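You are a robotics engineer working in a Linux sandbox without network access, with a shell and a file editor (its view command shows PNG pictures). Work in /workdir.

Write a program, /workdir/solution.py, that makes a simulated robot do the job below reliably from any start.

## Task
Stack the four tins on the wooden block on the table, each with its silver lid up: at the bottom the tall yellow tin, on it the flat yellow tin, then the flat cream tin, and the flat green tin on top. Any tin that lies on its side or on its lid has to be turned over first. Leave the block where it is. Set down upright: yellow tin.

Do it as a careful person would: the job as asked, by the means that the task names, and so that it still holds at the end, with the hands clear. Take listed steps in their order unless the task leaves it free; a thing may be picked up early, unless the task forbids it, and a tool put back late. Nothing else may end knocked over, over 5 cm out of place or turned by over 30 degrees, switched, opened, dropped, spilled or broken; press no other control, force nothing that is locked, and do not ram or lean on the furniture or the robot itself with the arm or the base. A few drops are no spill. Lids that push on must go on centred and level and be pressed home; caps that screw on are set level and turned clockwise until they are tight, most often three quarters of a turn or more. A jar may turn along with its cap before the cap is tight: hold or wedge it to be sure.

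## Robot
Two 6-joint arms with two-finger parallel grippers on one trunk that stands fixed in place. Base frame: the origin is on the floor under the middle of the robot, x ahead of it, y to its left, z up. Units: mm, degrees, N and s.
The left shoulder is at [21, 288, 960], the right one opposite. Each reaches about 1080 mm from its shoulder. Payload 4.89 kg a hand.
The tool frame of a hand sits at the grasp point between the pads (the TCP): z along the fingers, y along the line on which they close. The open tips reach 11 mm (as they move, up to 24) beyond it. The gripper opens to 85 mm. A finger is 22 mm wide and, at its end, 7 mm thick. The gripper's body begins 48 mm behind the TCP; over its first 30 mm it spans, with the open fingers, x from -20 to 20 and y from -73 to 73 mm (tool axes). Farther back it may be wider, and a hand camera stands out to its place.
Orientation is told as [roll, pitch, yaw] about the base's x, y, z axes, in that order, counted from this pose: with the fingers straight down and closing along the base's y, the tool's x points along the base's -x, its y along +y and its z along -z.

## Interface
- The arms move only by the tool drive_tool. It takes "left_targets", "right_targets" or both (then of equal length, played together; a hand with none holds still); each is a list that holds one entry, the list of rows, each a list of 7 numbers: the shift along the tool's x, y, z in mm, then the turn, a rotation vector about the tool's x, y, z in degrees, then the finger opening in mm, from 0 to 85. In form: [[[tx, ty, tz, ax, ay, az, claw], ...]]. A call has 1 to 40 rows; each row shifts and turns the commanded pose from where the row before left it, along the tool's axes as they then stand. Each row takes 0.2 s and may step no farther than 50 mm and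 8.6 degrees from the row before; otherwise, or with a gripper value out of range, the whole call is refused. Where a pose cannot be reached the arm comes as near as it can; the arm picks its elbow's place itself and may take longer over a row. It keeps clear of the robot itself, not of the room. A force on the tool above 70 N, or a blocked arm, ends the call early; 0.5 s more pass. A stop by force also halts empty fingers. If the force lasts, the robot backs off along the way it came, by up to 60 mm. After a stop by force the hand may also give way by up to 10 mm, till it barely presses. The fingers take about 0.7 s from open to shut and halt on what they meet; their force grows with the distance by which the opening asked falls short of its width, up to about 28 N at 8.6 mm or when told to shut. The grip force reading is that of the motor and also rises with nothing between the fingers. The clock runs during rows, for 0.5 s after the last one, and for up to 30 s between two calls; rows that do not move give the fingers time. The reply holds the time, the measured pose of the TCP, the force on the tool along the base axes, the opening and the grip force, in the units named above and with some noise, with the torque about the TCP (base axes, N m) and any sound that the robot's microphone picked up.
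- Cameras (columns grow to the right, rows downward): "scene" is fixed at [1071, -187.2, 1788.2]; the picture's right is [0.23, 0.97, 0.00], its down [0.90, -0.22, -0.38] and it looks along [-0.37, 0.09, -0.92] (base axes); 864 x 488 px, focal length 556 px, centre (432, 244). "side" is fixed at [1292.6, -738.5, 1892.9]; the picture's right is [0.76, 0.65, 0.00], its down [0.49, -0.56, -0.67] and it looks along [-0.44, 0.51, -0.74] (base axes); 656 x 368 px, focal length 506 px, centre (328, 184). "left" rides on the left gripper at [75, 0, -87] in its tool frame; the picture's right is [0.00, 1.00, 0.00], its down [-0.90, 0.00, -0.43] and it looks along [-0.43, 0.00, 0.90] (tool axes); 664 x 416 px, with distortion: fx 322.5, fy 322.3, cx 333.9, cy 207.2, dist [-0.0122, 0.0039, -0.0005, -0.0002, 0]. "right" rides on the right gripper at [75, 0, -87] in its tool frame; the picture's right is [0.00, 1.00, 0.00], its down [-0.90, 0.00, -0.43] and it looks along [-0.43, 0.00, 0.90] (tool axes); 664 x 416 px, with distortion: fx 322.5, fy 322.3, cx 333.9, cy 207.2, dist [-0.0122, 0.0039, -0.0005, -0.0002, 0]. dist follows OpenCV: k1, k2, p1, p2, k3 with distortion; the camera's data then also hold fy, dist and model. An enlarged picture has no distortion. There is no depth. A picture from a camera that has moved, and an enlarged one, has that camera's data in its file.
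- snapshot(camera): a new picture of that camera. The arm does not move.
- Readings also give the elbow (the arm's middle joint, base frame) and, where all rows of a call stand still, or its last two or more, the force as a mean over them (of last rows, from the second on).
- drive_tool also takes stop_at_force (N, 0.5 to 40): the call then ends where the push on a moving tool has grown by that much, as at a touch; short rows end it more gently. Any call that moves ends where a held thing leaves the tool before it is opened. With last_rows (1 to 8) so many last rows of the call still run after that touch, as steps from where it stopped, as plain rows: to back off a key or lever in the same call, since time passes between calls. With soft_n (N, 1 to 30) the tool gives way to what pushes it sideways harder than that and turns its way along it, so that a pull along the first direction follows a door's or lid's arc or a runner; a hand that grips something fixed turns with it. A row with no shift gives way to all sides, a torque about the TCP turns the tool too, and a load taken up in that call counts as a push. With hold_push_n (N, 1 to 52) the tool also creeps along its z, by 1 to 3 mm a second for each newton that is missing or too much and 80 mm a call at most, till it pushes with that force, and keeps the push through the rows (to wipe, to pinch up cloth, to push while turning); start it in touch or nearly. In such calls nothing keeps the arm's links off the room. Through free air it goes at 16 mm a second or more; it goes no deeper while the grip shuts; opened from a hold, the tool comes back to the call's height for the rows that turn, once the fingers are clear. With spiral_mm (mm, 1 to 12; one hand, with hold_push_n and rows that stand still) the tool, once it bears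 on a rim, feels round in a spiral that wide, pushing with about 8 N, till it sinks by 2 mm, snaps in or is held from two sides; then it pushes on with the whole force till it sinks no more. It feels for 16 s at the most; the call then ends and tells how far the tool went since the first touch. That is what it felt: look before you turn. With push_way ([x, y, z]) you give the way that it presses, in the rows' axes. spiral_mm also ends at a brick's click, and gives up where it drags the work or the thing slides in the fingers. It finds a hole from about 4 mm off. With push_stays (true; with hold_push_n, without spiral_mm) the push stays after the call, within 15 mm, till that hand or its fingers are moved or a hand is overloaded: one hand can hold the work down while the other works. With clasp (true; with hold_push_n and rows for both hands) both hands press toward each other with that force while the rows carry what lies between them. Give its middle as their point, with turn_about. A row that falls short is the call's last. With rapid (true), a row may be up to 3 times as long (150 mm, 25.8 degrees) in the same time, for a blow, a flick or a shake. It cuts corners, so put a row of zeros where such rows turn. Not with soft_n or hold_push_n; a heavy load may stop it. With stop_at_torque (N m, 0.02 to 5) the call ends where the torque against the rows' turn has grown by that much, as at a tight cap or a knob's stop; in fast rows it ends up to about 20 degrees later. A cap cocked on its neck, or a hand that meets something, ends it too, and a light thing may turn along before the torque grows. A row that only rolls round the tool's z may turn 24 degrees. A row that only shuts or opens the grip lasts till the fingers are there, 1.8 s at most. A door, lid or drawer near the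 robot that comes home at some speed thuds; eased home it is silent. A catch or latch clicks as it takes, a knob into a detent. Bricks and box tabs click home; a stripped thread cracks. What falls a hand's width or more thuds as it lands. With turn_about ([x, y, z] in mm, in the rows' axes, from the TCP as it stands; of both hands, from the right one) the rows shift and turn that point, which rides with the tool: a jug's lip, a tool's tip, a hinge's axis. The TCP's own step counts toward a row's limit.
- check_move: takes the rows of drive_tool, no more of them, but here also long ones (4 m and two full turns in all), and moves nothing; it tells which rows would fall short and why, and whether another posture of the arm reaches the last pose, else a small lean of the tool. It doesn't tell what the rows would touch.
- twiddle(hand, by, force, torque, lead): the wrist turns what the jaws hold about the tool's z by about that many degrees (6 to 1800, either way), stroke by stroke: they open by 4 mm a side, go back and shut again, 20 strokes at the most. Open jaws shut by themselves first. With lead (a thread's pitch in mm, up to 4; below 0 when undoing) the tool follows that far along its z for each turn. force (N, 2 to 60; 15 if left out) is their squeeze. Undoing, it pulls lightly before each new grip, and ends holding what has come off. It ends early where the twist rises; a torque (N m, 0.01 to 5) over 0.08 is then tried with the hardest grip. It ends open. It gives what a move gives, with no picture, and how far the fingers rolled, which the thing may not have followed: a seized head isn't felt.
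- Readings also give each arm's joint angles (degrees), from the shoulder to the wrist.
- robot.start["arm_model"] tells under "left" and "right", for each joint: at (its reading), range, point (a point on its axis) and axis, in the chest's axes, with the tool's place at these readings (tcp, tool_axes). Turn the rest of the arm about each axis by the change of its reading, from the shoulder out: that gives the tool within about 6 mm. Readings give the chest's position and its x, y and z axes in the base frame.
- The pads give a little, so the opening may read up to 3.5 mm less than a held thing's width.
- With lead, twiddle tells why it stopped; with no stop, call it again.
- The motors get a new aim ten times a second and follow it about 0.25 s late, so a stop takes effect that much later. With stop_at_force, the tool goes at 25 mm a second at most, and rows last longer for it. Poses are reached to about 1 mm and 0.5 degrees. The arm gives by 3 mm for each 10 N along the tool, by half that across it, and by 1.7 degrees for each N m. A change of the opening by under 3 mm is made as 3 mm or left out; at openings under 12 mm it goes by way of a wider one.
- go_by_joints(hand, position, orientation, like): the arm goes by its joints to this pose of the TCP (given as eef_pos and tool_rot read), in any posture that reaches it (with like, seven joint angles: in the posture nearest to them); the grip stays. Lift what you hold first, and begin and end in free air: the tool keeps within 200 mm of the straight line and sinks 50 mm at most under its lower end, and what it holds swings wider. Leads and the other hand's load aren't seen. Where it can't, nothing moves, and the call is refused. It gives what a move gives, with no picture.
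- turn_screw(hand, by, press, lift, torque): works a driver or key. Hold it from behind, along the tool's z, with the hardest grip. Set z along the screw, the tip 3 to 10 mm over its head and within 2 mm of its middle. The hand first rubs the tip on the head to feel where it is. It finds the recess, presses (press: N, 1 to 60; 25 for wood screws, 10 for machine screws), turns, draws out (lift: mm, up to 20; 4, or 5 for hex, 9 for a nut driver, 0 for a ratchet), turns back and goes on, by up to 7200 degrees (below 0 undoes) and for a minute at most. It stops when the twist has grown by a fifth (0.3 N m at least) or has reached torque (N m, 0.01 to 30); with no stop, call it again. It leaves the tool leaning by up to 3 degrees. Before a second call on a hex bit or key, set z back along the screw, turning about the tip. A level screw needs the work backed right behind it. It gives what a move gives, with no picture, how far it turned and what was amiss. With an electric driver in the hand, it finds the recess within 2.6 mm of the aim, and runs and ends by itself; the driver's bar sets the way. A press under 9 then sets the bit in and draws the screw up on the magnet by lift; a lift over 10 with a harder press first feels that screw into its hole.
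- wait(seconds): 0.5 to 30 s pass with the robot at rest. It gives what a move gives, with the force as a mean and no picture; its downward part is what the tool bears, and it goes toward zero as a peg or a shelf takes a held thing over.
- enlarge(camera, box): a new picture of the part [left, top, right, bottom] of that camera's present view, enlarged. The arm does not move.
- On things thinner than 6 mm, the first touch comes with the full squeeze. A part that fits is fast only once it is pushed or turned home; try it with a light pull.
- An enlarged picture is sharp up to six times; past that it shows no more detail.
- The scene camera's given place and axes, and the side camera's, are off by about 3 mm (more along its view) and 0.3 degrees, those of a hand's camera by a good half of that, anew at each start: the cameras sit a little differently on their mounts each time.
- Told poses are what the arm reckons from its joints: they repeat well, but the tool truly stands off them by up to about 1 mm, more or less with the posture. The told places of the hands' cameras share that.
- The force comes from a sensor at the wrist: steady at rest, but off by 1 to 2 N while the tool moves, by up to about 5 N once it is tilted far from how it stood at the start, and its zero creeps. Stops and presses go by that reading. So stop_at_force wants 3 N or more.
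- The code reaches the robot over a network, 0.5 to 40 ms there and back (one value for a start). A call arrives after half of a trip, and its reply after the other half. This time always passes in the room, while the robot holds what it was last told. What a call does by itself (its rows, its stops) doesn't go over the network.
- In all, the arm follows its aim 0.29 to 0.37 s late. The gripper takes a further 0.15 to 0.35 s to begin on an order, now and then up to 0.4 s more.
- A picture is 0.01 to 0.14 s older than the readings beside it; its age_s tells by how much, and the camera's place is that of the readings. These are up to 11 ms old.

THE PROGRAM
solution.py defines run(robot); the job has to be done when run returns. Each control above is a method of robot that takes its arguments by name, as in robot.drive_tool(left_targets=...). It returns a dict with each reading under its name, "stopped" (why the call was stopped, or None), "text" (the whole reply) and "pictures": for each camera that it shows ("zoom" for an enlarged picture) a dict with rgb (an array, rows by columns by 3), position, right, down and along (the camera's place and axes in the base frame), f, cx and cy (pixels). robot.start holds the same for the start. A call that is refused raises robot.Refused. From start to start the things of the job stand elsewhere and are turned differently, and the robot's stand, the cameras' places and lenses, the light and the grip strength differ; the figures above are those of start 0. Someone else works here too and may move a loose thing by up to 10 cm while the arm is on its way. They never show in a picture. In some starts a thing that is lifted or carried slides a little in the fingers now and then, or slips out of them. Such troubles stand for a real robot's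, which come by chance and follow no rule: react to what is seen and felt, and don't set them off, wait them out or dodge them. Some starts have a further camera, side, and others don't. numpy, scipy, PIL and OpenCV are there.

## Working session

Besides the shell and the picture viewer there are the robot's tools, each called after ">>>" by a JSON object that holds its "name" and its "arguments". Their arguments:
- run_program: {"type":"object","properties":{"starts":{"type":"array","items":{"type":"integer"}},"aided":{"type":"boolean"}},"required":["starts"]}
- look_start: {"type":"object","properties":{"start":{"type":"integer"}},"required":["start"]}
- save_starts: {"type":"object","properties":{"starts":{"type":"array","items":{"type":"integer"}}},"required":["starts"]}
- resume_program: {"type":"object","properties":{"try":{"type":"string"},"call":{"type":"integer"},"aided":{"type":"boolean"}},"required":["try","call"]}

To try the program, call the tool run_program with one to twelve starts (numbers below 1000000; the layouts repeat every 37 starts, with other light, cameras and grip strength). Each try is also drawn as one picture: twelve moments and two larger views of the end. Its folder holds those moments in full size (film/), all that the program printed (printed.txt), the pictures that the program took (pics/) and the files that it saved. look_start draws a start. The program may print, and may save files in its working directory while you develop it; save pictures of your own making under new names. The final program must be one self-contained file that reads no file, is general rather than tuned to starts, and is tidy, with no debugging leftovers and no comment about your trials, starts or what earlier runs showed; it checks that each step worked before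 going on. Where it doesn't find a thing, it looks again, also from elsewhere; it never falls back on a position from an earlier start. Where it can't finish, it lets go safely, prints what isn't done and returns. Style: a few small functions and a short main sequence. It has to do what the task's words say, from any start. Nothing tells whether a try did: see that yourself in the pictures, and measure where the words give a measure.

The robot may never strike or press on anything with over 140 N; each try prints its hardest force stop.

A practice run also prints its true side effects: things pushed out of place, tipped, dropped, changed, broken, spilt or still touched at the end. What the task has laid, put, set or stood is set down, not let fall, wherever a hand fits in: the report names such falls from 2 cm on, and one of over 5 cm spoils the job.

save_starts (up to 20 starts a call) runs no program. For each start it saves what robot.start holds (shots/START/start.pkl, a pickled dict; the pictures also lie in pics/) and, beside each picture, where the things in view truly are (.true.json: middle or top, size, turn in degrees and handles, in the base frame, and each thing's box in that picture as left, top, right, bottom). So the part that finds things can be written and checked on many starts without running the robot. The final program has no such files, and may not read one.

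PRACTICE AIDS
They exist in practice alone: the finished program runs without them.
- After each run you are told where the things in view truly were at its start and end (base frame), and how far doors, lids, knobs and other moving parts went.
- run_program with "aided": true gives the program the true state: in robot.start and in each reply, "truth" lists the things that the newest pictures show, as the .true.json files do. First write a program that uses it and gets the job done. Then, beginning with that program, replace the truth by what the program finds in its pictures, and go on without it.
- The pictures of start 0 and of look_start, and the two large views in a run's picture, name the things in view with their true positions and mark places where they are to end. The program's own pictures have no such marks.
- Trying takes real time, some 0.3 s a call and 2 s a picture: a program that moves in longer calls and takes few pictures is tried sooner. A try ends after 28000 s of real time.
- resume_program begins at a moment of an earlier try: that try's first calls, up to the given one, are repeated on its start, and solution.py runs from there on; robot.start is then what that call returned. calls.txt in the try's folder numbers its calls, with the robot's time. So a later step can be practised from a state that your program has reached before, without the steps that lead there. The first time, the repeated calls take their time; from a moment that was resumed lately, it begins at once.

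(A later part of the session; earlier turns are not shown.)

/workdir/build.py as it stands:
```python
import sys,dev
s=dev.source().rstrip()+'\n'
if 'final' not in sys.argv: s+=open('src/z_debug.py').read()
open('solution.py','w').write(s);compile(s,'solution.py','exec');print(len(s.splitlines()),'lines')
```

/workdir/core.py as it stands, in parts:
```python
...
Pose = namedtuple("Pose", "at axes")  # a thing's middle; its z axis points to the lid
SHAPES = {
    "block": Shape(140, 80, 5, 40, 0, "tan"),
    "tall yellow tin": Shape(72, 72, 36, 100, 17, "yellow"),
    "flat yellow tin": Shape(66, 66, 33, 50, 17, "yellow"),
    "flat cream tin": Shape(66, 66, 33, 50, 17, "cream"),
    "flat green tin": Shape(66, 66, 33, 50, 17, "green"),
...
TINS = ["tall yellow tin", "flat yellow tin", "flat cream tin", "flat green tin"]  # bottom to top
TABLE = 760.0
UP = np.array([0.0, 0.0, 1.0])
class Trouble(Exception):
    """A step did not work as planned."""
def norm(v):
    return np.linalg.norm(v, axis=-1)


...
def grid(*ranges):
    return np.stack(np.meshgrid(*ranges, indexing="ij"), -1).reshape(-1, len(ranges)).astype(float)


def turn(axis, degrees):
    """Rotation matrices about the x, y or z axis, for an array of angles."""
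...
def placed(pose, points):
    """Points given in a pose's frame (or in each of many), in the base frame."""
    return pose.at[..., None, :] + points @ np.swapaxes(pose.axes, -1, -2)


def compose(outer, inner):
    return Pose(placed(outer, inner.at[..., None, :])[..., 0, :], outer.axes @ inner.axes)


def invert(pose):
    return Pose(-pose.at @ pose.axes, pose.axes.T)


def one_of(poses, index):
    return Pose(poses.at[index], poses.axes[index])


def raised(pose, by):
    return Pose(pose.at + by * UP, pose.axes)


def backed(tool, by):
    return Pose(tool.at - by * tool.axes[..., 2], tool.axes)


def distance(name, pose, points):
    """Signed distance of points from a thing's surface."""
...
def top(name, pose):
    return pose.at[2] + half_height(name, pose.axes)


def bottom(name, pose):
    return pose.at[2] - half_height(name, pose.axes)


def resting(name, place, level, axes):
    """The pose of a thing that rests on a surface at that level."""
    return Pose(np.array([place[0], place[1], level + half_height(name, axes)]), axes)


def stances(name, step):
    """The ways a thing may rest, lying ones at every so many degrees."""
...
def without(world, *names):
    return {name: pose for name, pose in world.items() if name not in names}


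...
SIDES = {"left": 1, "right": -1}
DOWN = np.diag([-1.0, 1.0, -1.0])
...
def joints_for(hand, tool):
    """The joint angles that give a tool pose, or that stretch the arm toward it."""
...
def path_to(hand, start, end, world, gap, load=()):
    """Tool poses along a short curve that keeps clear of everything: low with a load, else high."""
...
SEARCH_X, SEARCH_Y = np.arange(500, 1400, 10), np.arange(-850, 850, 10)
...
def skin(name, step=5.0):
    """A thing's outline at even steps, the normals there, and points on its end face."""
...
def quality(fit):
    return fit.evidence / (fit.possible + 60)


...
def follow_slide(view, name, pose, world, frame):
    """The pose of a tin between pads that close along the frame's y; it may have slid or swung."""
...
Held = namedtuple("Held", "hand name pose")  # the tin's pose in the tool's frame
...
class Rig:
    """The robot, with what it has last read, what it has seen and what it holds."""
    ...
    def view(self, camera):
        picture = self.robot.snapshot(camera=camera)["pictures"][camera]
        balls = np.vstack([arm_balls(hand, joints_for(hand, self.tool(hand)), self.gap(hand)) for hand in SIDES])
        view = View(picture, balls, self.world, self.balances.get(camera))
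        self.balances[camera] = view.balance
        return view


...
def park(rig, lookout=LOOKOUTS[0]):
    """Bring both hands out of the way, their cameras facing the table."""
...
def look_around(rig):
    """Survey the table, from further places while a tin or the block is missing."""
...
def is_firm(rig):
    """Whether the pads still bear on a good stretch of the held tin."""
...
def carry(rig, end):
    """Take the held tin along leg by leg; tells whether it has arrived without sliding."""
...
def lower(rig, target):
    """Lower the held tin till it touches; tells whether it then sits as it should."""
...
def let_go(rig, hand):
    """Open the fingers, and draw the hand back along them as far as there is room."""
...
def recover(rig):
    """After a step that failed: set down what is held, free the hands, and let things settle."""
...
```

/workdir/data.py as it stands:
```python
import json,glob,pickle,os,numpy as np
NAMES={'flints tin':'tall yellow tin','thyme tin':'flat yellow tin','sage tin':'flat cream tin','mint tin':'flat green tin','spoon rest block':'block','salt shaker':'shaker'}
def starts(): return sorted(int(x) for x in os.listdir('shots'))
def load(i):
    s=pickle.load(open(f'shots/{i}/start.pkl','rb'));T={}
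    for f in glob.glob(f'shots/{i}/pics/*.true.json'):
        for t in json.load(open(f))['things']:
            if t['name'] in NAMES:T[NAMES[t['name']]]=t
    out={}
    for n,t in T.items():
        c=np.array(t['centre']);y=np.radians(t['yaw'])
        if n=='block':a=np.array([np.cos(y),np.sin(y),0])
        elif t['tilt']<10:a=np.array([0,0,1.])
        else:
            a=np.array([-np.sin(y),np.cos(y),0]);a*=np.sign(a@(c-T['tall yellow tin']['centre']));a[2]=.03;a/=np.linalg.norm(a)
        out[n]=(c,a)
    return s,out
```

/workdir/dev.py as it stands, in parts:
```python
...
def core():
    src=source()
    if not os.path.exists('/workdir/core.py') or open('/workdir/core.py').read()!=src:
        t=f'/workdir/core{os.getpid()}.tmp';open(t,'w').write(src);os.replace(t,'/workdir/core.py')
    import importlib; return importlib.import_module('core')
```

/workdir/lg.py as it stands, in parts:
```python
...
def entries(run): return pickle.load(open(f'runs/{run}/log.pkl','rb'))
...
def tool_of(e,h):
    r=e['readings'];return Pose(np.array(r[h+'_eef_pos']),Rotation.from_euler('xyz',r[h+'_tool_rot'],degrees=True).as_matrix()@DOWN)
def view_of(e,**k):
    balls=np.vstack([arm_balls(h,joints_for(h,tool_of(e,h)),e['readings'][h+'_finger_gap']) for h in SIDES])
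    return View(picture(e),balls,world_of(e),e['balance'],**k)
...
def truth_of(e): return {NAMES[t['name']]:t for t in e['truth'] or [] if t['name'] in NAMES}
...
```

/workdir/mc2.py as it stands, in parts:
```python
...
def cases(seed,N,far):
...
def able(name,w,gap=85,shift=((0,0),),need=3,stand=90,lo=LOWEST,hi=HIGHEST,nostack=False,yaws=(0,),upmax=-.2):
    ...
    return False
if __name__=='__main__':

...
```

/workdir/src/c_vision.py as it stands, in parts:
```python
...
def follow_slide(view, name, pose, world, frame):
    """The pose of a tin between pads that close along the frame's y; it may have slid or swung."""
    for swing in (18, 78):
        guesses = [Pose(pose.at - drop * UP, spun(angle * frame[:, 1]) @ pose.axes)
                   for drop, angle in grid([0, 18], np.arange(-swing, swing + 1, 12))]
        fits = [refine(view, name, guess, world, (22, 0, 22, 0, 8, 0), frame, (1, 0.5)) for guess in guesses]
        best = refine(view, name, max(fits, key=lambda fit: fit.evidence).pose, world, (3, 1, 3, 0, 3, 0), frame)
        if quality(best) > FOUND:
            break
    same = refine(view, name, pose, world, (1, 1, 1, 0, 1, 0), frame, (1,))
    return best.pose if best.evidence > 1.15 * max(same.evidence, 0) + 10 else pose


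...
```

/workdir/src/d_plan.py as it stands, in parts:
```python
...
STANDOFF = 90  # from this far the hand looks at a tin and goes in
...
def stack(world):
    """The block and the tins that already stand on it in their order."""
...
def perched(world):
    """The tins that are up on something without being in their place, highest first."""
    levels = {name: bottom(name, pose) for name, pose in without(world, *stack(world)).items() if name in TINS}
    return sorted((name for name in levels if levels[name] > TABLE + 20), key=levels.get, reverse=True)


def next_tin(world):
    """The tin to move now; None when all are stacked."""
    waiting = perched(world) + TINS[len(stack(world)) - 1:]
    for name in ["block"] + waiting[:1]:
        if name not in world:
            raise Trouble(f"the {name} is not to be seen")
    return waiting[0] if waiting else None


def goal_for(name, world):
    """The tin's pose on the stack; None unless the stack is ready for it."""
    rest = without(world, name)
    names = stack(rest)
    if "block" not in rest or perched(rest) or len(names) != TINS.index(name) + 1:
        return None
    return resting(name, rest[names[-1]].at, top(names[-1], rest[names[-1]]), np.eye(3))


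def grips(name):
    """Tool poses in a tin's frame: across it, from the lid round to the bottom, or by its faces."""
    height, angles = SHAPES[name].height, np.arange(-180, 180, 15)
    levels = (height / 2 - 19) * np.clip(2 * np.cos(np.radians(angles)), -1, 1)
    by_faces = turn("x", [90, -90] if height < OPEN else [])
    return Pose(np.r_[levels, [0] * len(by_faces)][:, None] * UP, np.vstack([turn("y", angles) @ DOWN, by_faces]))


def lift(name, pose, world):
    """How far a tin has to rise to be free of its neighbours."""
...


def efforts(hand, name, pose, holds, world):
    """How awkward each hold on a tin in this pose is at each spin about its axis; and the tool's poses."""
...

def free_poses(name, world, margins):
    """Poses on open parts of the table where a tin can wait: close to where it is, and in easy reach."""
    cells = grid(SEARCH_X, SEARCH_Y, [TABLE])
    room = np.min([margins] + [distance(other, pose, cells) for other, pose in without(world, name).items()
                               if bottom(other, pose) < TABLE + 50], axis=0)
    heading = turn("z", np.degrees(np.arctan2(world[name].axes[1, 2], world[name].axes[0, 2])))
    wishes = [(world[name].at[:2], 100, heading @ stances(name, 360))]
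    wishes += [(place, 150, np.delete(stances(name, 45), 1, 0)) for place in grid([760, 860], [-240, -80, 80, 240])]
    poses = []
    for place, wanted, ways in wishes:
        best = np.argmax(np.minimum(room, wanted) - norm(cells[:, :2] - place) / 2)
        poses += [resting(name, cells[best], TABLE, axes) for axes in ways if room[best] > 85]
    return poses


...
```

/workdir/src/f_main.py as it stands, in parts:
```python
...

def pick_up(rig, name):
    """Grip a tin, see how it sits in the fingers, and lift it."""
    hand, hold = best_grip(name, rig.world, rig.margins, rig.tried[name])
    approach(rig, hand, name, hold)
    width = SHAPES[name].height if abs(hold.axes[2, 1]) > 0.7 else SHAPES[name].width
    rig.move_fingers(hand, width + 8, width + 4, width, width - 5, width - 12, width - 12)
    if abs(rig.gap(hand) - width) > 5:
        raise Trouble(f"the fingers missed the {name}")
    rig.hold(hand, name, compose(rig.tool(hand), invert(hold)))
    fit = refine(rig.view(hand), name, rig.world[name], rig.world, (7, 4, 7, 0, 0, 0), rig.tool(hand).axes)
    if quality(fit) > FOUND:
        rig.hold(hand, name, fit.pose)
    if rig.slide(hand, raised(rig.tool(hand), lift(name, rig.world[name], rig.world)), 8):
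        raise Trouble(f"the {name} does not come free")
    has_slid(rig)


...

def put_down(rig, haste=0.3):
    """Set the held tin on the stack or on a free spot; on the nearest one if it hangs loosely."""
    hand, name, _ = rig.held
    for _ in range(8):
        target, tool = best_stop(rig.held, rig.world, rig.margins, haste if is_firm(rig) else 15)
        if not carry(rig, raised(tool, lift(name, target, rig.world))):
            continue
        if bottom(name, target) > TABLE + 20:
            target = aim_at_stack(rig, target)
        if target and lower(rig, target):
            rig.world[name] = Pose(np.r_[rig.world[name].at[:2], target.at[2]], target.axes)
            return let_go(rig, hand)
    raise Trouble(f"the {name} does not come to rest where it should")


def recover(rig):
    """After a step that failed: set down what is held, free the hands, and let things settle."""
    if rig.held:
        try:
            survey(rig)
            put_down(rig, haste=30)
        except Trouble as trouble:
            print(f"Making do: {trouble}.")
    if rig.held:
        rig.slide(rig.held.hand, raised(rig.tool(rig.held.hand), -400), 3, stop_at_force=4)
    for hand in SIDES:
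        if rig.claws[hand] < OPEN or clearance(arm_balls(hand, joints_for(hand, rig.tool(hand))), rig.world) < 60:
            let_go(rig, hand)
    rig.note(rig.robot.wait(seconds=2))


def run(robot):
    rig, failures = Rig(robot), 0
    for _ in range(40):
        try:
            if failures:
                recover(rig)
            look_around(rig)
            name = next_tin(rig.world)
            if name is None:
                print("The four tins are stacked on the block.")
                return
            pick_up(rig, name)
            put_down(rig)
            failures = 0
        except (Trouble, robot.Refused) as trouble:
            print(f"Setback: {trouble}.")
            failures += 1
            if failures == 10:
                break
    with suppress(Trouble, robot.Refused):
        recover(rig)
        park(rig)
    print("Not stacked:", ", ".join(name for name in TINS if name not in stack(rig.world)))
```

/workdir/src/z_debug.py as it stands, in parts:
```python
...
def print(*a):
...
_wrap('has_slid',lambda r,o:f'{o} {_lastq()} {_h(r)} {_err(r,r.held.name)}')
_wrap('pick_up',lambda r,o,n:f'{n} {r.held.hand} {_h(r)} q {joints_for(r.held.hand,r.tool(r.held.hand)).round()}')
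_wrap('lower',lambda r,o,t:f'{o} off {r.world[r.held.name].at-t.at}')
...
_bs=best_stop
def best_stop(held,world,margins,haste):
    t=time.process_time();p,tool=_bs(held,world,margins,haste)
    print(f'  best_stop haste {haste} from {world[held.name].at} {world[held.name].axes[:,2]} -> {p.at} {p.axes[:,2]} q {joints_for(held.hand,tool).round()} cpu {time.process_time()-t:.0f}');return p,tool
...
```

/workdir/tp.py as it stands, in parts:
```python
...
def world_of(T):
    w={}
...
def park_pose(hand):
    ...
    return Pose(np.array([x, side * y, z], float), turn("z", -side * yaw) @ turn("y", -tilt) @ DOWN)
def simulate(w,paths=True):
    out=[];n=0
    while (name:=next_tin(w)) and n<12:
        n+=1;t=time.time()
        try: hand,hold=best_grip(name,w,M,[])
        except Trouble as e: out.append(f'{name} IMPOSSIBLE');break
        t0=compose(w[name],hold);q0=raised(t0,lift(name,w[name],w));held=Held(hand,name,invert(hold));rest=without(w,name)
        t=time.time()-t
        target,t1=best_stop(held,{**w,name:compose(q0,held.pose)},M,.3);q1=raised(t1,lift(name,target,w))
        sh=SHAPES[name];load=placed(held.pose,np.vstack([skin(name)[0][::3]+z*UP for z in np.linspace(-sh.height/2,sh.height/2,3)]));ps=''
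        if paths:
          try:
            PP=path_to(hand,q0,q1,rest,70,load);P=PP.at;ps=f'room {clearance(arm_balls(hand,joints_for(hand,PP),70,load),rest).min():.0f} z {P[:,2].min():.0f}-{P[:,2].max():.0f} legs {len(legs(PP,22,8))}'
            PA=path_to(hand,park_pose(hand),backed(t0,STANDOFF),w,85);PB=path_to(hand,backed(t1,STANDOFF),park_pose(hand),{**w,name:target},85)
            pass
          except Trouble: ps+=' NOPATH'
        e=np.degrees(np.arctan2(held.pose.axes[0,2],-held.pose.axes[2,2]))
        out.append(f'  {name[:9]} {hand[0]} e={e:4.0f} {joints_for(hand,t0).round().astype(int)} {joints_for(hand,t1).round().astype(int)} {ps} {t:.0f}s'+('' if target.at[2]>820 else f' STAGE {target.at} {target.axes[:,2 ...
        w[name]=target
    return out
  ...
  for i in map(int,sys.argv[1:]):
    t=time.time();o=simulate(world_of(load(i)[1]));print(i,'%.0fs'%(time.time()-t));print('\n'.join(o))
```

```bash
cd /workdir && cp -r src src_v3 && python3 - <<'EOF'
p='src/d_plan.py';s=open(p).read()
a=s.index('def next_tin(');b=s.index('def goal_for(')
s=s[:a]+s[b:]
s=s.replace('''def grips(name):
    """Tool poses in a tin's frame: across it, from the lid round to the bottom, or by its faces."""
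''','''def built_up(world, count):
    """The world as it will be with so many tins stacked."""
    world = dict(world)
    for support, name in zip(["block"] + TINS, TINS[:count] if "block" in world else []):
        world[name] = resting(name, world[support].at, top(support, world[support]), np.eye(3))
    return world


@cache
def grips(name):
    """Tool poses in a tin's frame (across it at any slant, or by its faces): deep ones, then shallow ones."""
''')
s=s.replace('''    return Pose(np.r_[levels, [0] * len(by_faces)][:, None] * UP, np.vstack([turn("y", angles) @ DOWN, by_faces]))
''','''    deep = Pose(np.r_[levels, [0] * len(by_faces)][:, None] * UP, np.vstack([turn("y", angles) @ DOWN, by_faces]))
    return Pose(np.vstack([deep.at, backed(deep, 12).at]), np.vstack([deep.axes] * 2))
''')
a=s.index('def free_poses(')
s=s[:a]+'''def grip_efforts(name, pose, world):
    """The least effort of each hand with each grip on a tin in this pose."""
    table = np.array([efforts(hand, name, pose, grips(name), world)[0].min(0) for hand in SIDES])
    return table + np.repeat([0, 4], table.shape[1] // 2)


def can_take(name, world):
    return name in world and np.isfinite(grip_efforts(name, world[name], world)).any()


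def next_move(world):
    """The tin to move, and whether it may go onto the stack: not while a tin is, or would get, hemmed in."""
    done = stack(world)[1:]
    waiting = TINS[len(done):]
    for name in ("block", waiting[0]):
        if name not in world:
            raise Trouble(f"the {name} is not to be seen")
    for name in perched(world):
        return name, True
    for name in waiting:
        later, others = built_up(world, TINS.index(name)), set(TINS) - {name}
        if not can_take(name, later) and can_take(name, without(world, *others)):
            neighbours = [tin for tin in waiting if can_take(name, without(world, tin))]
            for tin in [name] + neighbours + done[-1:]:
                if can_take(tin, world):
                    return tin, False
    return waiting[0], True


def free_poses(name, world, margins):
    """Poses on open parts of the table where a tin can wait: close to where it is, and in easy reach."""
    cells = grid(SEARCH_X, SEARCH_Y, [TABLE])
    room = np.min([margins] + [distance(other, pose, cells) for other, pose in without(world, name).items()
                               if bottom(other, pose) < TABLE + 50], axis=0)
    heading = turn("z", np.degrees(np.arctan2(world[name].axes[1, 2], world[name].axes[0, 2])))
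    wishes = [(world[name].at[:2], 100, heading @ stances(name, 360))]
    wishes += [(place, 150, stances(name, 45)) for place in grid([760, 860], [-240, -80, 80, 240])]
    poses = []
    for place, wanted, ways in wishes:
        best = np.argmax(np.minimum(room, wanted) - norm(cells[:, :2] - place) / 2)
        poses += [resting(name, cells[best], TABLE, axes) for axes in ways if room[best] > 85]
    return poses


def stops(name, world, margins, onto_stack):
    """Poses where a tin may be set down, the effort still to come from each, and that of each grip.

    Only a tin that stands lid up is taken to the stack; any other is first turned over on the table.
    """
    later = built_up(world, TINS.index(name))
    last = grip_efforts(name, built_up(world, TINS.index(name) + 1)[name], later)
    poses = free_poses(name, world, margins)
    detour = [6 - 2 * pose.axes[2, 2] for pose in poses]
    to_come = [min(4 + (grip_efforts(name, pose, later) + last).min(), 50) if pose.axes[2, 2] > 0.9 else 100
               for pose in poses]
    if onto_stack and world[name].axes[2, 2] > 0.9 and (goal := goal_for(name, world)):
        poses, detour, to_come = poses + [goal], detour + [0], to_come + [0]
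    table = np.reshape([grip_efforts(name, pose, world) for pose in poses], (-1, *last.shape))
    for _ in range(3):
        onward = (table + np.reshape(to_come, (-1, 1, 1))).min(0, initial=np.inf)
        to_come = np.minimum(to_come, detour + (table + onward).min((1, 2), initial=np.inf))
    return poses, to_come, onward


def best_grip(name, world, onward, tried):
    """The hand, and its pose in the tin's frame, that suit the tin's whole way best."""
    options = [efforts(hand, name, world[name], grips(name), world) for hand in SIDES]
    totals = onward[:, None] + [effort for effort, _ in options]
    for side, grip in tried:
        totals[side, :, grip] += 1.5
    if totals.min() > 100:
        raise Trouble(f"there is no way to take the {name} where it has to go")
    side, spin, grip = np.unravel_index(totals.argmin(), totals.shape)
    tried.append((side, grip))
    return list(SIDES)[side], compose(invert(world[name]), one_of(options[side][1], (spin, grip)))


def best_stop(held, world, poses, to_come, haste):
    """Where to set a held tin down, and the tool's pose there; haste is the weight of the way there."""
    hand, name, hold = held.hand, held.name, invert(held.pose)
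    now, best = compose(world[name], hold), (np.inf,)
    for pose, later in zip(poses, to_come):
        effort, tools = efforts(hand, name, pose, one_of(hold, None), world)
        way = norm(tools.at - now.at) / 400 + np.abs(joints_for(hand, tools) - joints_for(hand, now)).max(-1) / 120
        totals = (later + effort + haste * way)[:, 0]
        if totals.min() < best[0]:
            best = totals.min(), pose, one_of(tools, (totals.argmin(), 0))
    if best[0] == np.inf:
        raise Trouble(f"there is nowhere to set down the {name}")
    return best[1:]


'''
open(p,'w').write(s)
p='src/f_main.py';s=open(p).read()
s=s.replace('''def pick_up(rig, name):''','''def pick_up(rig, name, onto_stack):''')
s=s.replace('''    hand, hold = best_grip(name, rig.world, rig.margins, rig.tried[name])
''','''    hand, hold = best_grip(name, rig.world, stops(name, rig.world, rig.margins, onto_stack)[2], rig.tried[name])
''')
s=s.replace("def put_down(rig, haste=0.3):","def put_down(rig, onto_stack, haste=0.3):")
s=s.replace('''        target, tool = best_stop(rig.held, rig.world, rig.margins, haste if is_firm(rig) else 15)
''','''        poses, to_come, _ = stops(name, rig.world, rig.margins, onto_stack)
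        target, tool = best_stop(rig.held, rig.world, poses, to_come, haste if is_firm(rig) else 15)
''')
s=s.replace("put_down(rig, haste=30)","put_down(rig, False, haste=30)")
s=s.replace('''            name = next_tin(rig.world)
            if name is None:
''','''            if stack(rig.world)[1:] == TINS:
''').replace('''            pick_up(rig, name)
            put_down(rig)
''','''            name, onto_stack = next_move(rig.world)
            pick_up(rig, name, onto_stack)
            put_down(rig, onto_stack)
''')
open(p,'w').write(s)
p='src/z_debug.py';s=open(p).read()
s=s.replace("lambda r,o,n:f'{n} {r.held.hand}","lambda r,o,n,k:f'{n} {\"\" if k else \"ASIDE \"}{r.held.hand}")
s=s.replace("def best_stop(held,world,margins,haste):","def best_stop(held,world,poses,to_come,haste):").replace("_bs(held,world,margins,haste)","_bs(held,world,poses,to_come,haste)")
open(p,'w').write(s)
s=open('tp.py').read()
a=s.index('def simulate(');b=s.index("if __name__")
s=s[:a]+'''def step(w,paths=True):
    name,onto=next_move(w)
    hand,hold=best_grip(name,w,stops(name,w,M,onto)[2],[])
    t0=compose(w[name],hold);q0=raised(t0,lift(name,w[name],w));held=Held(hand,name,invert(hold));rest=without(w,name)
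    up={**w,name:compose(q0,held.pose)}
    target,t1=best_stop(held,up,*stops(name,up,M,onto)[:2],.3);q1=raised(t1,lift(name,target,w))
    sh=SHAPES[name];load=placed(held.pose,np.vstack([skin(name)[0][::3]+z*UP for z in np.linspace(-sh.height/2,sh.height/2,3)]))
    if paths:
        path_to(hand,park_pose(hand),backed(t0,STANDOFF),w,85);path_to(hand,q0,q1,rest,70,load);path_to(hand,backed(t1,STANDOFF),park_pose(hand),{**w,name:target},85)
    e=np.degrees(np.arctan2(held.pose.axes[0,2],-held.pose.axes[2,2]));shallow=min(norm(grips(name).at-(turn('z',np.arange(0,360,15))@hold.at)[:,None]).min(0).argsort()[:1])>=len(grips(name).at)//2
    w[name]=target
    return f'{name[0]}{name[5]}{"" if onto else "!"}:{hand[0]}'+('F' if abs(hold.axes[2,1])>.7 else f'{e:.0f}')+'s'*bool(shallow)+('' if target.at[2]>820 else '>'+'DLU'[round(target.axes[2,2])+1])
def simulate(w,paths=True,until=None):
    out=[]
    try:
        while stack(w)[1:]!=TINS and until not in stack(w):
            if len(out)>14: out.append('FAIL loop');break
            out.append(step(w,paths))
    except Trouble as e: out.append('FAIL '+str(e)[:22])
    return out
'''+s[b:].replace("print('\\n'.join(o))","print(' '.join(o))")
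open('tp.py','w').write(s)
EOF
cat > mc.py <<'EOF'
import sys
from tp import *
from mc2 import cases,able
far=float(sys.argv[1]);bad=0
cs=cases(3,300,far);hard=[c for c in cs if not able(*c)]
for i,(name,w) in enumerate(hard[:int(sys.argv[2])]):
    p=w[name];b=w['block'];o=simulate(dict(w),until=name) if 0 else None
    for k,n in enumerate(TINS):
        if n not in w: w[n]=resting(n,[740,200+100*k-200],TABLE,np.eye(3))
    o=simulate(dict(w),until=name);bad+='FAIL' in o[-1]
    print(i,b.at[:2].round(),p.at[:2].round(),p.axes[:,2],' '.join(o),flush=True)
print('bad',bad)
EOF
export OMP_NUM_THREADS=1; python3 build.py; (timeout 570 python3 mc.py 20 40 > o1.txt & timeout 570 python3 mc.py 150 50 > o2.txt; wait; cat o1.txt o2.txt)
```

```text
1056 lines
0 [ 887. -125.] [1011. -151.] [ 0. -0. -1.] fy!:r-15>U ty!:r-15>U fc!:r150>L ty:r-15 fy:r-15 fc:r-45>U fc:r-15
1 [ 975. -147.] [1099. -141.] [-0.9  0.3  0. ] FAIL there is no way to tak
2 [ 975. -246.] [1083. -213.] [0. 0. 1.] fc!:r-30>U fy!:r-15>U ty!:r-15>U fg!:r45>U ty:r-15 fy:r-15 fc:r-30 fg:r-30
3 [923. -20.] [1006.   38.] [1.  0.3 0. ] fy!:r-30>U ty!:r-15>U fc!:l120s>L ty:r-15 fy:r-30 fc:r-45>U fc:l-30
4 [ 821. -262.] [ 929. -309.] [-0.4 -0.9  0. ] fc!:r0>U fg!:rF>L fc:r0 fg:l-45>U fg:r0
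5 [939. -13.] [1027.  -14.] [0.3 1.  0. ] FAIL there is no way to tak
6 [ 942. -143.] [1050. -203.] [0. 0. 1.] ty!:r-15>U fy!:r-30>U ty:r-15 fy:r-15
7 [ 983. -247.] [1029. -160.] [0.9 0.4 0. ] FAIL there is no way to tak
8 [842. -14.] [972. -23.] [ 0. -0. -1.] fc!:r-15>U fy!:r-15>U ty!:r-15>U fg!:l150>L ty:r-15 fy:r-15 fc:l-15 fg:l-45>U fg:l-15
9 [ 799. -162.] [ 910. -128.] [0. 0. 1.] fc!:r0>U fg!:r0>U fc:r0 fg:r0
10 [ 984. -102.] [1089.  -65.] [ 0. -1.  0.] FAIL there is no way to tak
11 [902. -17.] [991. -12.] [ 0. -0. -1.] ty!:r-15>U fy!:r150>L ty:r-15 fy:r-45>U fy:r-15
12 [ 833. -209.] [ 916. -215.] [0. 0. 1.] ty!:r-15>U fy!:r0>U ty:r-15 fy:r0
13 [ 927. -125.] [1010.  -38.] [-0.9  0.4  0. ] FAIL there is no way to tak
14 [ 938. -290.] [1048. -335.] [0. 0. 1.] fy!:r-15>U ty!:r-15>U fc!:r-30>U ty:r-15 fy:r-15 fc:r-15
15 [ 932. -246.] [ 989. -183.] [ 1.  -0.1  0. ] fc!:r-15>U fy!:r-15>U ty!:r-15>U fg!:rFs>L ty:r-15 fy:r-15 fc:r-15 fg:l-45>U fg:r-15
16 [ 878. -194.] [ 954. -250.] [0. 0. 1.] fy!:r0>U ty!:r-15>U fc!:r-15>U ty:r-15 fy:r0 fc:r-15
17 [968. -92.] [1065.  -41.] [ 0.4 -0.9  0. ] FAIL there is no way to tak
18 [ 936. -160.] [1034. -177.] [ 0.4 -0.9  0. ] fc!:r-15>U fy!:r-15>U ty!:r-15>U fg!:rF>L ty:r-15 fy:r-15 fc:r-15 fg:r60>U fg:r-30
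19 [ 863. -282.] [ 957. -242.] [ 0. -0. -1.] fc!:r0>U fy!:r0>U ty!:r-15>U fg!:r-135>L ty:r-15 fy:r0 fc:r0 fg:l-45>U fg:r-15
20 [ 900. -252.] [1023. -273.] [0. 0. 1.] fy!:r-15>U ty!:r-15>U fc!:r-30>U ty:r-15 fy:r-15 fc:r-15
21 [874.  -6.] [966. -76.] [-0.8 -0.6  0. ] fy!:r-15>U ty!:r-15>U fc!:lF>L ty:l-15 fy:r-15 fc:r-45>U fc:r-15
22 [952. -85.] [1021.  -46.] [-0.4  0.9  0. ] FAIL there is no way to tak
23 [ 888. -278.] [ 972. -306.] [ 0. -0. -1.] ty!:r-15>U fy!:r150>L ty:r-15 fy:rF>L fy:r-45>U fy:r0
24 [ 959. -156.] [1078. -120.] [0. 0. 1.] ty!:r-15>U fy!:r45s>U ty:r-15 fy:r-15
25 [ 967. -152.] [1047. -207.] [0. 0. 1.] fc!:r-30>U fy!:r-30>U ty!:r-15>U ty!:r-15>U ty!:r-15>U ty!:r-15>U ty!:r-15>U ty!:r-15>U ty!:r-15>U ty!:r-15>U ty!:r-15>U ty!:r-15>U ty!:r-15>U ty!:r-15>U ty!:r-15>U FAIL loop
26 [ 775. -260.] [ 809. -175.] [ 0.9 -0.4  0. ] fc!:r0>U fg!:rF>L fc:r0 fg:l-45>U fg:r-15
27 [ 952. -113.] [1039.  -32.] [-0.8  0.6  0. ] FAIL there is no way to tak
28 [864. -15.] [965. -74.] [ 0. -0. -1.] fy!:r-15>U ty!:r-15>U fc!:r150>L ty:r-15 fy:r-15 fc:r-45>U fc:r-15
29 [ 887. -128.] [967. -47.] [-0.7  0.7  0. ] ty!:r-15>U fy!:rF>L ty:r-15 fy:r-45>U fy:r-15
30 [ 910. -110.] [1017. -125.] [ 0.9 -0.3  0. ] fy!:r-15>U ty!:r-15>U fc!:r120>L ty:r-15 fy:r-15 fc:r-45>U fc:r-15
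31 [ 968. -273.] [1055. -231.] [ 0.8 -0.6  0. ] FAIL there is no way to tak
32 [758. -81.] [877. -62.] [0. 0. 1.] fc!:r0>U fg!:r0>U fc:r0 fg:l-15
0 [ 744. -249.] [ 832. -299.] [0.1 1.  0. ] fy!:r0>U fc!:rFs>L fy:r0 fc:l-45>U fc:r0
1 [ 859. -252.] [ 948. -192.] [-0.4  0.9  0. ] ty!:r-15>U fy!:rF>L ty:r-15 fy:l-45>U fy:r0
2 [ 959. -236.] [1164. -392.] [0. 0. 1.] FAIL there is no way to tak
3 [ 863. -102.] [1089.  -97.] [ 0. -1.  0.] FAIL there is no way to tak
4 [ 848. -226.] [1092. -193.] [0. 0. 1.] ty!:r-15>U fy!:r-45>U ty:r-15 fy:r-15
5 [ 943. -138.] [1066. -191.] [-0.4  0.9  0. ] ty!:r-15>U ty!:r-15>U ty!:r-15>U ty!:r-15>U ty!:r-15>U ty!:r-15>U ty!:r-15>U ty!:r-15>U ty!:r-15>U ty!:r-15>U ty!:r-15>U ty!:r-15>U ty!:r-15>U ty!:r-15>U ty!:r-15>U FAIL loop
6 [861.  -1.] [1086.   28.] [0. 0. 1.] FAIL there is no way to tak
7 [ 980. -204.] [1122. -212.] [ 0. -0. -1.] FAIL there is no way to tak
8 [755. -71.] [861. -71.] [0. 0. 1.] fc!:r0>U fg!:r0>U fc:r0 fg:r0
9 [ 866. -175.] [1029.  -64.] [0. 0. 1.] fy!:r0>U fc!:r-30s>U fy:r0 fc:r-15
10 [968. -31.] [1131.  -71.] [ 0.9 -0.4  0. ] FAIL there is no way to tak
11 [968. -14.] [1130. -103.] [ 0. -0. -1.] FAIL there is no way to tak
12 [ 976. -209.] [1067.   -6.] [ 0. -0. -1.] FAIL there is no way to tak
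13 [941. -48.] [1091.   78.] [-0.2 -1.   0. ] FAIL there is no way to tak
14 [ 973. -296.] [1132. -200.] [0. 0. 1.] FAIL there is no way to tak
15 [ 968. -135.] [1068. -139.] [-0.6  0.8  0. ] ty!:r-15>U fy!:rF>L ty:r-15 fy:l-45>U fy:r-30
16 [ 727. -300.] [ 760. -482.] [-0.4  0.9  0. ] fy!:r0>U ty!:r-15>U fc!:r-45s>U ty:r-15 fy:r0 fc:r-15
17 [ 945. -282.] [1005. -213.] [0. 0. 1.] ty!:r-15>U fy!:r-15>U ty:r-15 fy:r-15
18 [ 944. -236.] [1066.  -29.] [ 0.9 -0.4  0. ] FAIL there is no way to tak
19 [958. -28.] [1154.   95.] [ 0.3 -1.   0. ] FAIL there is no way to tak
20 [929. -49.] [1174.  -67.] [0. 0. 1.] FAIL there is no way to tak
21 [ 792. -278.] [ 897. -500.] [-0.5 -0.9  0. ] FAIL there is no way to tak
22 [ 824. -234.] [1001. -122.] [ 0. -0. -1.] fy!:r0>U fc!:r150>L fy:r0 fc:l-45>U fc:r0
23 [ 989. -224.] [1100. -408.] [-0.5 -0.8  0. ] FAIL there is no way to tak
24 [ 981. -158.] [1092.  -14.] [-0.7  0.7  0. ] FAIL there is no way to tak
25 [ 941. -180.] [1185. -150.] [0. 0. 1.] FAIL there is no way to tak
26 [979. -59.] [1071. -133.] [ 0. -0. -1.] ty!:r-30>U fy!:r135>L ty:r-30 fy:r-45>U fy:r-30
27 [ 970. -167.] [1159.    5.] [ 0.1 -1.   0. ] FAIL there is no way to tak
28 [ 882. -203.] [1064. -119.] [ 0.8 -0.6  0. ] FAIL there is no way to tak
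29 [ 915. -290.] [1109. -383.] [-0.3 -0.9  0. ] ty!:r-15>U fy!:rF>L ty:r-15 fy:r-45>U fy:r-15
30 [ 965. -188.] [1059. -105.] [0. 0. 1.] fy!:r-15>U ty!:r-15>U fc!:r45>U ty:r-15 fy:r-15 fc:r-30
31 [ 985. -121.] [1071. -196.] [0. 0. 1.] FAIL there is no way to tak
32 [979. -46.] [1140.   36.] [0. 0. 1.] FAIL there is no way to tak
33 [841. -76.] [1062.  -53.] [ 1.  -0.2  0. ] fc!:r-15>U fy!:r-15>U ty!:r-15>U ty!:r-15>U ty!:r-15>U ty!:r-15>U ty!:r-15>U ty!:r-15>U ty!:r-15>U ty!:r-15>U ty!:r-15>U ty!:r-15>U ty!:r-15>U ty!:r-15>U ty!:l-15>U FAIL loop
34 [ 946. -150.] [1141. -103.] [ 0. -0. -1.] FAIL there is no way to tak
35 [ 899. -158.] [1131. -103.] [0.8 0.5 0. ] FAIL there is no way to tak
36 [920.  -0.] [1150. -124.] [ 0.2 -1.   0. ] FAIL there is no way to tak
37 [941. -69.] [1094.   28.] [ 0.4 -0.9  0. ] FAIL there is no way to tak
bad 26
```

```bash
cd /workdir && cat > mc3.py <<'EOF'
import sys
from tp import *
rng=np.random.default_rng(int(sys.argv[1]));tot=0;cnt={}
for i in range(int(sys.argv[1]),20,2):
    w0=world_of(load(i)[1])
    for k,name in enumerate(TINS):
        w1=built_up(w0,k)
        for r in range(12):
            while True:
                a=rng.uniform(0,360);p=Pose(w1[name].at+rng.uniform(40,100)*turn('z',a)[:,0],turn('z',rng.uniform(-20,20))@w1[name].axes)
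                h=SHAPES[name].height/2;pts=placed(p,np.vstack([skin(name)[0]+z*UP for z in(-h,0,h)]))
                if min(distance(o,q,pts).min() for o,q in without(w1,name).items())>3 and p.at[0]>640: break
            w={**w1,name:p};tot+=1
            if can_take(name,w): res='deep' if np.isfinite(grip_efforts(name,p,w)[:,:len(grips(name).at)//2]).any() else 'shallow'
            else:
                n,o=next_move(w);res='aside' if not o else 'FAIL'
                print(i,name,w1[name].at[:2],p.at[:2].round(),p.axes[:,2],res,n)
            cnt[res]=cnt.get(res,0)+1
print(cnt)
EOF
export OMP_NUM_THREADS=1; (timeout 570 python3 mc3.py 0 > o1.txt & timeout 570 python3 mc3.py 1 > o2.txt; wait; cat o1.txt o2.txt); for s in 1 4 9; do grep -B3 -A5 "Setback" runs/011_start$s/debug.txt | grep look_cl | cut -c1-150; done
```

```text
0 flat cream tin [1001.  -27.] [1061.  -43.] [ 0.3 -1.   0. ] FAIL flat cream tin
0 flat cream tin [1001.  -27.] [1063.  -23.] [-0. -1.  0.] FAIL flat cream tin
0 flat cream tin [1001.  -27.] [1046.  -43.] [ 0.5 -0.9  0. ] aside flat yellow tin
0 flat cream tin [1001.  -27.] [1060.   -4.] [ 0.2 -1.   0. ] FAIL flat cream tin
8 flat green tin [985.  67.] [1064.   29.] [ 0.7 -0.7  0. ] FAIL flat green tin
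{'deep': 467, 'FAIL': 4, 'aside': 1, 'shallow': 8}
9 flat green tin [1011.  117.] [1090.   81.] [0.9 0.4 0. ] FAIL flat green tin
9 flat green tin [1011.  117.] [1089.  125.] [0.9 0.5 0. ] FAIL flat green tin
9 flat green tin [1011.  117.] [1088.   61.] [0.6 0.8 0. ] FAIL flat green tin
9 flat green tin [1011.  117.] [1107.  129.] [0.9 0.4 0. ] FAIL flat green tin
15 flat cream tin [1006.  200.] [1084.  219.] [ 0.4 -0.9  0. ] FAIL flat cream tin
{'deep': 472, 'shallow': 3, 'FAIL': 5}
[33-34 t=79.9 cpu 0] look_closely flat yellow tin yel:0.61/473 [ 850.9 -244.8  785. ] [0. 0. 1.] err[-1.1 -0.8  0. ]
[45-46 t=107.2 cpu 0] look_closely flat yellow tin yel:0.62/477 [ 831.  -297.1  785. ] [0. 0. 1.] err[-1.  -1.1 -0. ]
[31-32 t=73.7 cpu 0] look_closely flat yellow tin yel:-0.00/471 None
[41-42 t=95.3 cpu 0] look_closely flat yellow tin yel:0.59/483 [ 801.5 -344.   785. ] [0. 0. 1.] err[-0.5  2.   0. ]
[175-176 t=346.3 cpu 0] look_closely flat green tin gre:-0.05/484 None
[185-186 t=367.6 cpu 0] look_closely flat green tin gre:0.54/475 [675.9 266.9 785. ] [0. 0. 1.] err[-2.1 -1.1  0. ]
```

```bash
cd /workdir && cat > bs.py <<'EOF'
import sys,pickle
from lg import *
import core
rec=[];_r=core.refine
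def spy(*a,**k):
    o=_r(*a,**k);rec.append(o);return o
core.refine=spy
out=[]
for run in sys.argv[2:]:
    prev=None
    for e in entries(run):
        if not e['held'] or e['cam']!=e['held'][0]: continue
        h,n,_=e['held'];t=truth_of(e).get(n);tool=tool_of(e,h)
        if not t: continue
        c=(np.array(t['centre'])-tool.at)@tool.axes
        if 'has_slid' in e['where'] and prev is not None:
            w=world_of(e);v=view_of(e);p=follow_slide(v,n,w[n],w,tool.axes);best,same=rec[-2:];rec.clear()
            tl=lambda p:np.degrees(np.arccos(min(1,abs(p.axes[2,2]))))
            tt=min(t['tilt'],180-t['tilt'])
            out.append(dict(run=run,n=e['n'],true=norm(c-prev),eb=best.evidence,es=same.evidence,qb=quality(best),qs=quality(same),d=norm(best.pose.at-w[n].at),
              errb=norm(best.pose.at-t['centre']),errs=norm(w[n].at-t['centre']),tb=tl(best.pose)-tt,ts=tl(w[n])-tt,upd=p is not w[n]))
        prev=c
pickle.dump(out,open(sys.argv[1],'wb'))
EOF
export OMP_NUM_THREADS=1; (python3 bs.py b1.pk 010_start{0,1,2,3} 011_start1 & python3 bs.py b2.pk 011_start{4,6,7,8,9}; wait); python3 - <<'EOF'
import pickle,numpy as np
R=pickle.load(open('/workdir/b1.pk','rb'))+pickle.load(open('/workdir/b2.pk','rb'));print(len(R))
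for r in R:
    if r['upd'] or r['true']>3 or abs(r['ts'])>4.5 or r['eb']>1.12*r['es']+5: print(r['run'],r['n'],r['upd'],' '.join(f"{k} {r[k]:.2f}" if k[0]=='q' else f"{k} {r[k]:.0f}" for k in 'true eb es qb qs d errb errs tb ts'.split()))
EOF
```

```text
299
010_start0 68 True true 1 eb 47 es 27 qb 0.14 qs 0.08 d 4 errb 7 errs 4 tb 1 ts 1
010_start0 72 True true 1 eb 144 es 86 qb 0.42 qs 0.26 d 14 errb 6 errs 8 tb -0 ts -0
010_start1 113 True true 18 eb 200 es 68 qb 0.52 qs 0.19 d 16 errb 1 errs 15 tb -1 ts 2
010_start1 136 False true 1 eb 225 es 189 qb 0.51 qs 0.51 d 4 errb 1 errs 4 tb -4 ts 2
010_start2 109 True true 32 eb 156 es 37 qb 0.33 qs 0.11 d 32 errb 4 errs 30 tb 1 ts 1
010_start3 53 False true 3 eb 182 es 155 qb 0.50 qs 0.42 d 2 errb 1 errs 2 tb -1 ts -2
010_start3 88 False true 0 eb 189 es 163 qb 0.48 qs 0.40 d 1 errb 5 errs 4 tb -0 ts 2
010_start3 134 False true 1 eb 118 es 95 qb 0.34 qs 0.26 d 3 errb 2 errs 2 tb 1 ts -2
010_start3 154 True true 27 eb 237 es 13 qb 0.52 qs 0.04 d 27 errb 3 errs 29 tb -1 ts 59
010_start3 156 True true 1 eb 187 es 69 qb 0.39 qs 0.14 d 10 errb 1 errs 10 tb -1 ts 20
010_start3 158 True true 1 eb 251 es 187 qb 0.55 qs 0.39 d 4 errb 5 errs 1 tb 0 ts -8
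011_start1 52 True true 15 eb 253 es 95 qb 0.54 qs 0.21 d 15 errb 2 errs 15 tb 1 ts 0
011_start1 110 True true 3 eb 201 es 136 qb 0.43 qs 0.29 d 2 errb 1 errs 2 tb -1 ts -2
011_start1 154 True true 2 eb 169 es 135 qb 0.47 qs 0.37 d 2 errb 4 errs 2 tb -2 ts -2
011_start1 173 True true 36 eb 256 es 31 qb 0.51 qs 0.07 d 36 errb 1 errs 36 tb 1 ts 0
011_start4 76 True true 1 eb 174 es 141 qb 0.40 qs 0.39 d 6 errb 8 errs 2 tb -3 ts 1
011_start4 78 False true 0 eb 135 es 166 qb 0.39 qs 0.39 d 1 errb 8 errs 8 tb -4 ts -5
011_start4 82 True true 1 eb 216 es 150 qb 0.51 qs 0.35 d 3 errb 7 errs 9 tb 0 ts -1
011_start6 18 True true 5 eb 350 es 262 qb 0.58 qs 0.45 d 5 errb 1 errs 6 tb 0 ts 0
011_start6 70 True true 7 eb 113 es 5 qb 0.26 qs 0.01 d 6 errb 2 errs 7 tb -0 ts -4
011_start7 64 False true 1 eb 194 es 168 qb 0.54 qs 0.45 d 3 errb 2 errs 3 tb -3 ts 2
011_start7 140 True true 1 eb 232 es 190 qb 0.53 qs 0.52 d 4 errb 4 errs 4 tb -4 ts 2
011_start8 66 True true 2 eb 188 es 151 qb 0.44 qs 0.42 d 4 errb 4 errs 2 tb -4 ts 0
011_start8 70 False true 1 eb 140 es 139 qb 0.33 qs 0.33 d 2 errb 5 errs 5 tb -5 ts -5
011_start8 145 True true 39 eb 173 es 10 qb 0.47 qs 0.03 d 40 errb 4 errs 39 tb -3 ts 64
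011_start8 147 False true 1 eb 205 es 196 qb 0.56 qs 0.52 d 2 errb 6 errs 4 tb -5 ts -6
011_start8 151 False true 1 eb 208 es 203 qb 0.57 qs 0.54 d 2 errb 6 errs 5 tb -5 ts -6
```

```bash
cd /workdir && python3 - <<'EOF'
p='src/c_vision.py';s=open(p).read()
s=s.replace("return best.pose if best.evidence > 1.15 * max(same.evidence, 0) + 10 else pose","return best.pose if quality(best) > max(quality(same), 0) + 0.07 else pose")
open(p,'w').write(s)
from data import load
import numpy as np
for i in range(10,20):
    s,T=load(i);print(i,list(s['pictures']),{n[:6]+n[5:7]:(c[:2].astype(int).tolist(),int(np.degrees(np.arctan2(a[1],a[0])))) for n,(c,a) in T.items()})
EOF
cat > scen.py <<'EOF'
# ======== scenario set-up
def _force(rig,name,pose):
    global stops
    real=stops
    def fake(n,world,m,onto):
        return [pose],np.zeros(1),grip_efforts(n,pose,world)
    for _ in range(3):
        try:
            look_around(rig);stops=fake;pick_up(rig,name,False)
            hand=rig.held.hand
            for _ in range(5):
                target,tool=best_stop(rig.held,rig.world,[pose],[0],.3)
                if carry(rig,raised(tool,lift(name,target,rig.world))) and lower(rig,target): break
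            rig.world[name]=target;let_go(rig,hand);stops=real;return
        except Trouble as e:
            stops=real;print('Setback in set-up',e);recover(rig)
def _lying(n,x,y,h): return resting(n,[x,y],TABLE,turn('z',h)@turn('y',90))
def _on(n,x,y,level=TABLE,flip=0): return resting(n,[x,y],level,turn('x',flip))
T,Y,C,G=TINS
_main=_run
def _run(robot):
    rig=Rig(robot);robot.rig=rig;look_around(rig);b=rig.world['block'].at;w=dict(rig.world)
    key=min(SCEN,key=lambda k:norm(np.array(k)-b[:2]))
    for n,p in SCEN[key](b,w): _force(rig,n,p)
    park(rig);print('Making a fresh start')
    robot.start=dict(rig.readings,pictures={c:0 for c in robot.start['pictures'] if c!='side'})
    _main(robot)
EOF
```

```text
10 ['scene', 'right', 'left', 'side'] {'tall yye': ([936, 130], 0), 'block': ([830, -138], -174), 'flat yye': ([794, -338], 0), 'flat ccr': ([942, 65], -90), 'flat ggr': ([941, 195], 91)}
11 ['scene', 'right', 'left', 'side'] {'tall yye': ([727, 237], 0), 'block': ([747, -10], 59), 'flat yye': ([630, -151], 0), 'flat ccr': ([664, 219], -158), 'flat ggr': ([789, 257], 24)}
12 ['scene', 'right', 'left', 'side'] {'tall yye': ([935, 237], 0), 'block': ([819, 100], -62), 'flat yye': ([892, -211], 0), 'flat ccr': ([875, 209], -167), 'flat ggr': ([1002, 237], 14)}
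13 ['scene', 'right', 'left', 'side'] {'tall yye': ([901, 216], 0), 'block': ([711, -66], 82), 'flat yye': ([796, -323], 0), 'flat ccr': ([835, 200], 176), 'flat ggr': ([965, 203], -3)}
14 ['scene', 'right', 'left', 'side'] {'tall yye': ([987, 226], 0), 'block': ([894, -110], 8), 'flat yye': ([752, -225], 0), 'flat ccr': ([1014, 159], -44), 'flat ggr': ([938, 268], 135)}
15 ['scene', 'right', 'left', 'side'] {'tall yye': ([982, 260], 0), 'block': ([797, -43], 56), 'flat yye': ([972, -283], 0), 'flat ccr': ([1006, 200], -74), 'flat ggr': ([980, 327], 107)}
16 ['scene', 'right', 'left', 'side'] {'tall yye': ([919, 178], 0), 'block': ([961, -5], -135), 'flat yye': ([905, -307], 0), 'flat ccr': ([925, 243], 75), 'flat ggr': ([907, 115], -106)}
17 ['scene', 'right', 'left', 'side'] {'tall yye': ([917, 279], 0), 'block': ([996, -9], 4), 'flat yye': ([958, -258], 0), 'flat ccr': ([977, 303], 26), 'flat ggr': ([864, 241], -155)}
18 ['scene', 'right', 'left', 'side'] {'tall yye': ([917, 180], 0), 'block': ([928, -188], -119), 'flat yye': ([961, -370], 0), 'flat ccr': ([854, 185], 170), 'flat ggr': ([980, 165], -9)}
19 ['scene', 'right', 'left', 'side'] {'tall yye': ([927, 179], 0), 'block': ([947, -63], -82), 'flat yye': ([731, -229], 0), 'flat ccr': ([894, 235], 126), 'flat ggr': ([972, 132], -55)}
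```

```bash
cd /workdir && cat >> scen.py <<'EOF'
SCEN={(830,-138):lambda b,w:[(T,_lying(T,790,170,170)),(Y,_lying(Y,800,-320,200)),(Y,_on(Y,850,-320,flip=180)),(C,_on(C,900,20,flip=180))],
 (819,100):lambda b,w:[(T,_on(T,b[0],b[1],800)),(C,_on(C,800,-80)),(C,_on(C,b[0],b[1],900)),(G,_lying(G,760,260,60)),(G,_on(G,780,260)),(Y,_on(Y,780,260,810))],
 (711,-66):lambda b,w:[(T,_on(T,820,330)),(C,_on(C,760,120)),(G,_lying(G,860,100,200)),(G,_on(G,880,100)),(G,_on(G,b[0]+85,b[1]-12)),(T,_on(T,b[0],b[1],800)),(Y,_on(Y,b[0],b[1],900)),(C,_on(C,b[0],b[1],950))],
 (894,-110):lambda b,w:[(T,_on(T,b[0]+22,b[1]+3,800)),(Y,_on(Y,b[0]+22,b[1]+3,900))]}
EOF
python3 build.py && cat scen.py >> solution.py && python3 -c "compile(open('/workdir/solution.py').read(),'s','exec')"
```

```text
1056 lines
```

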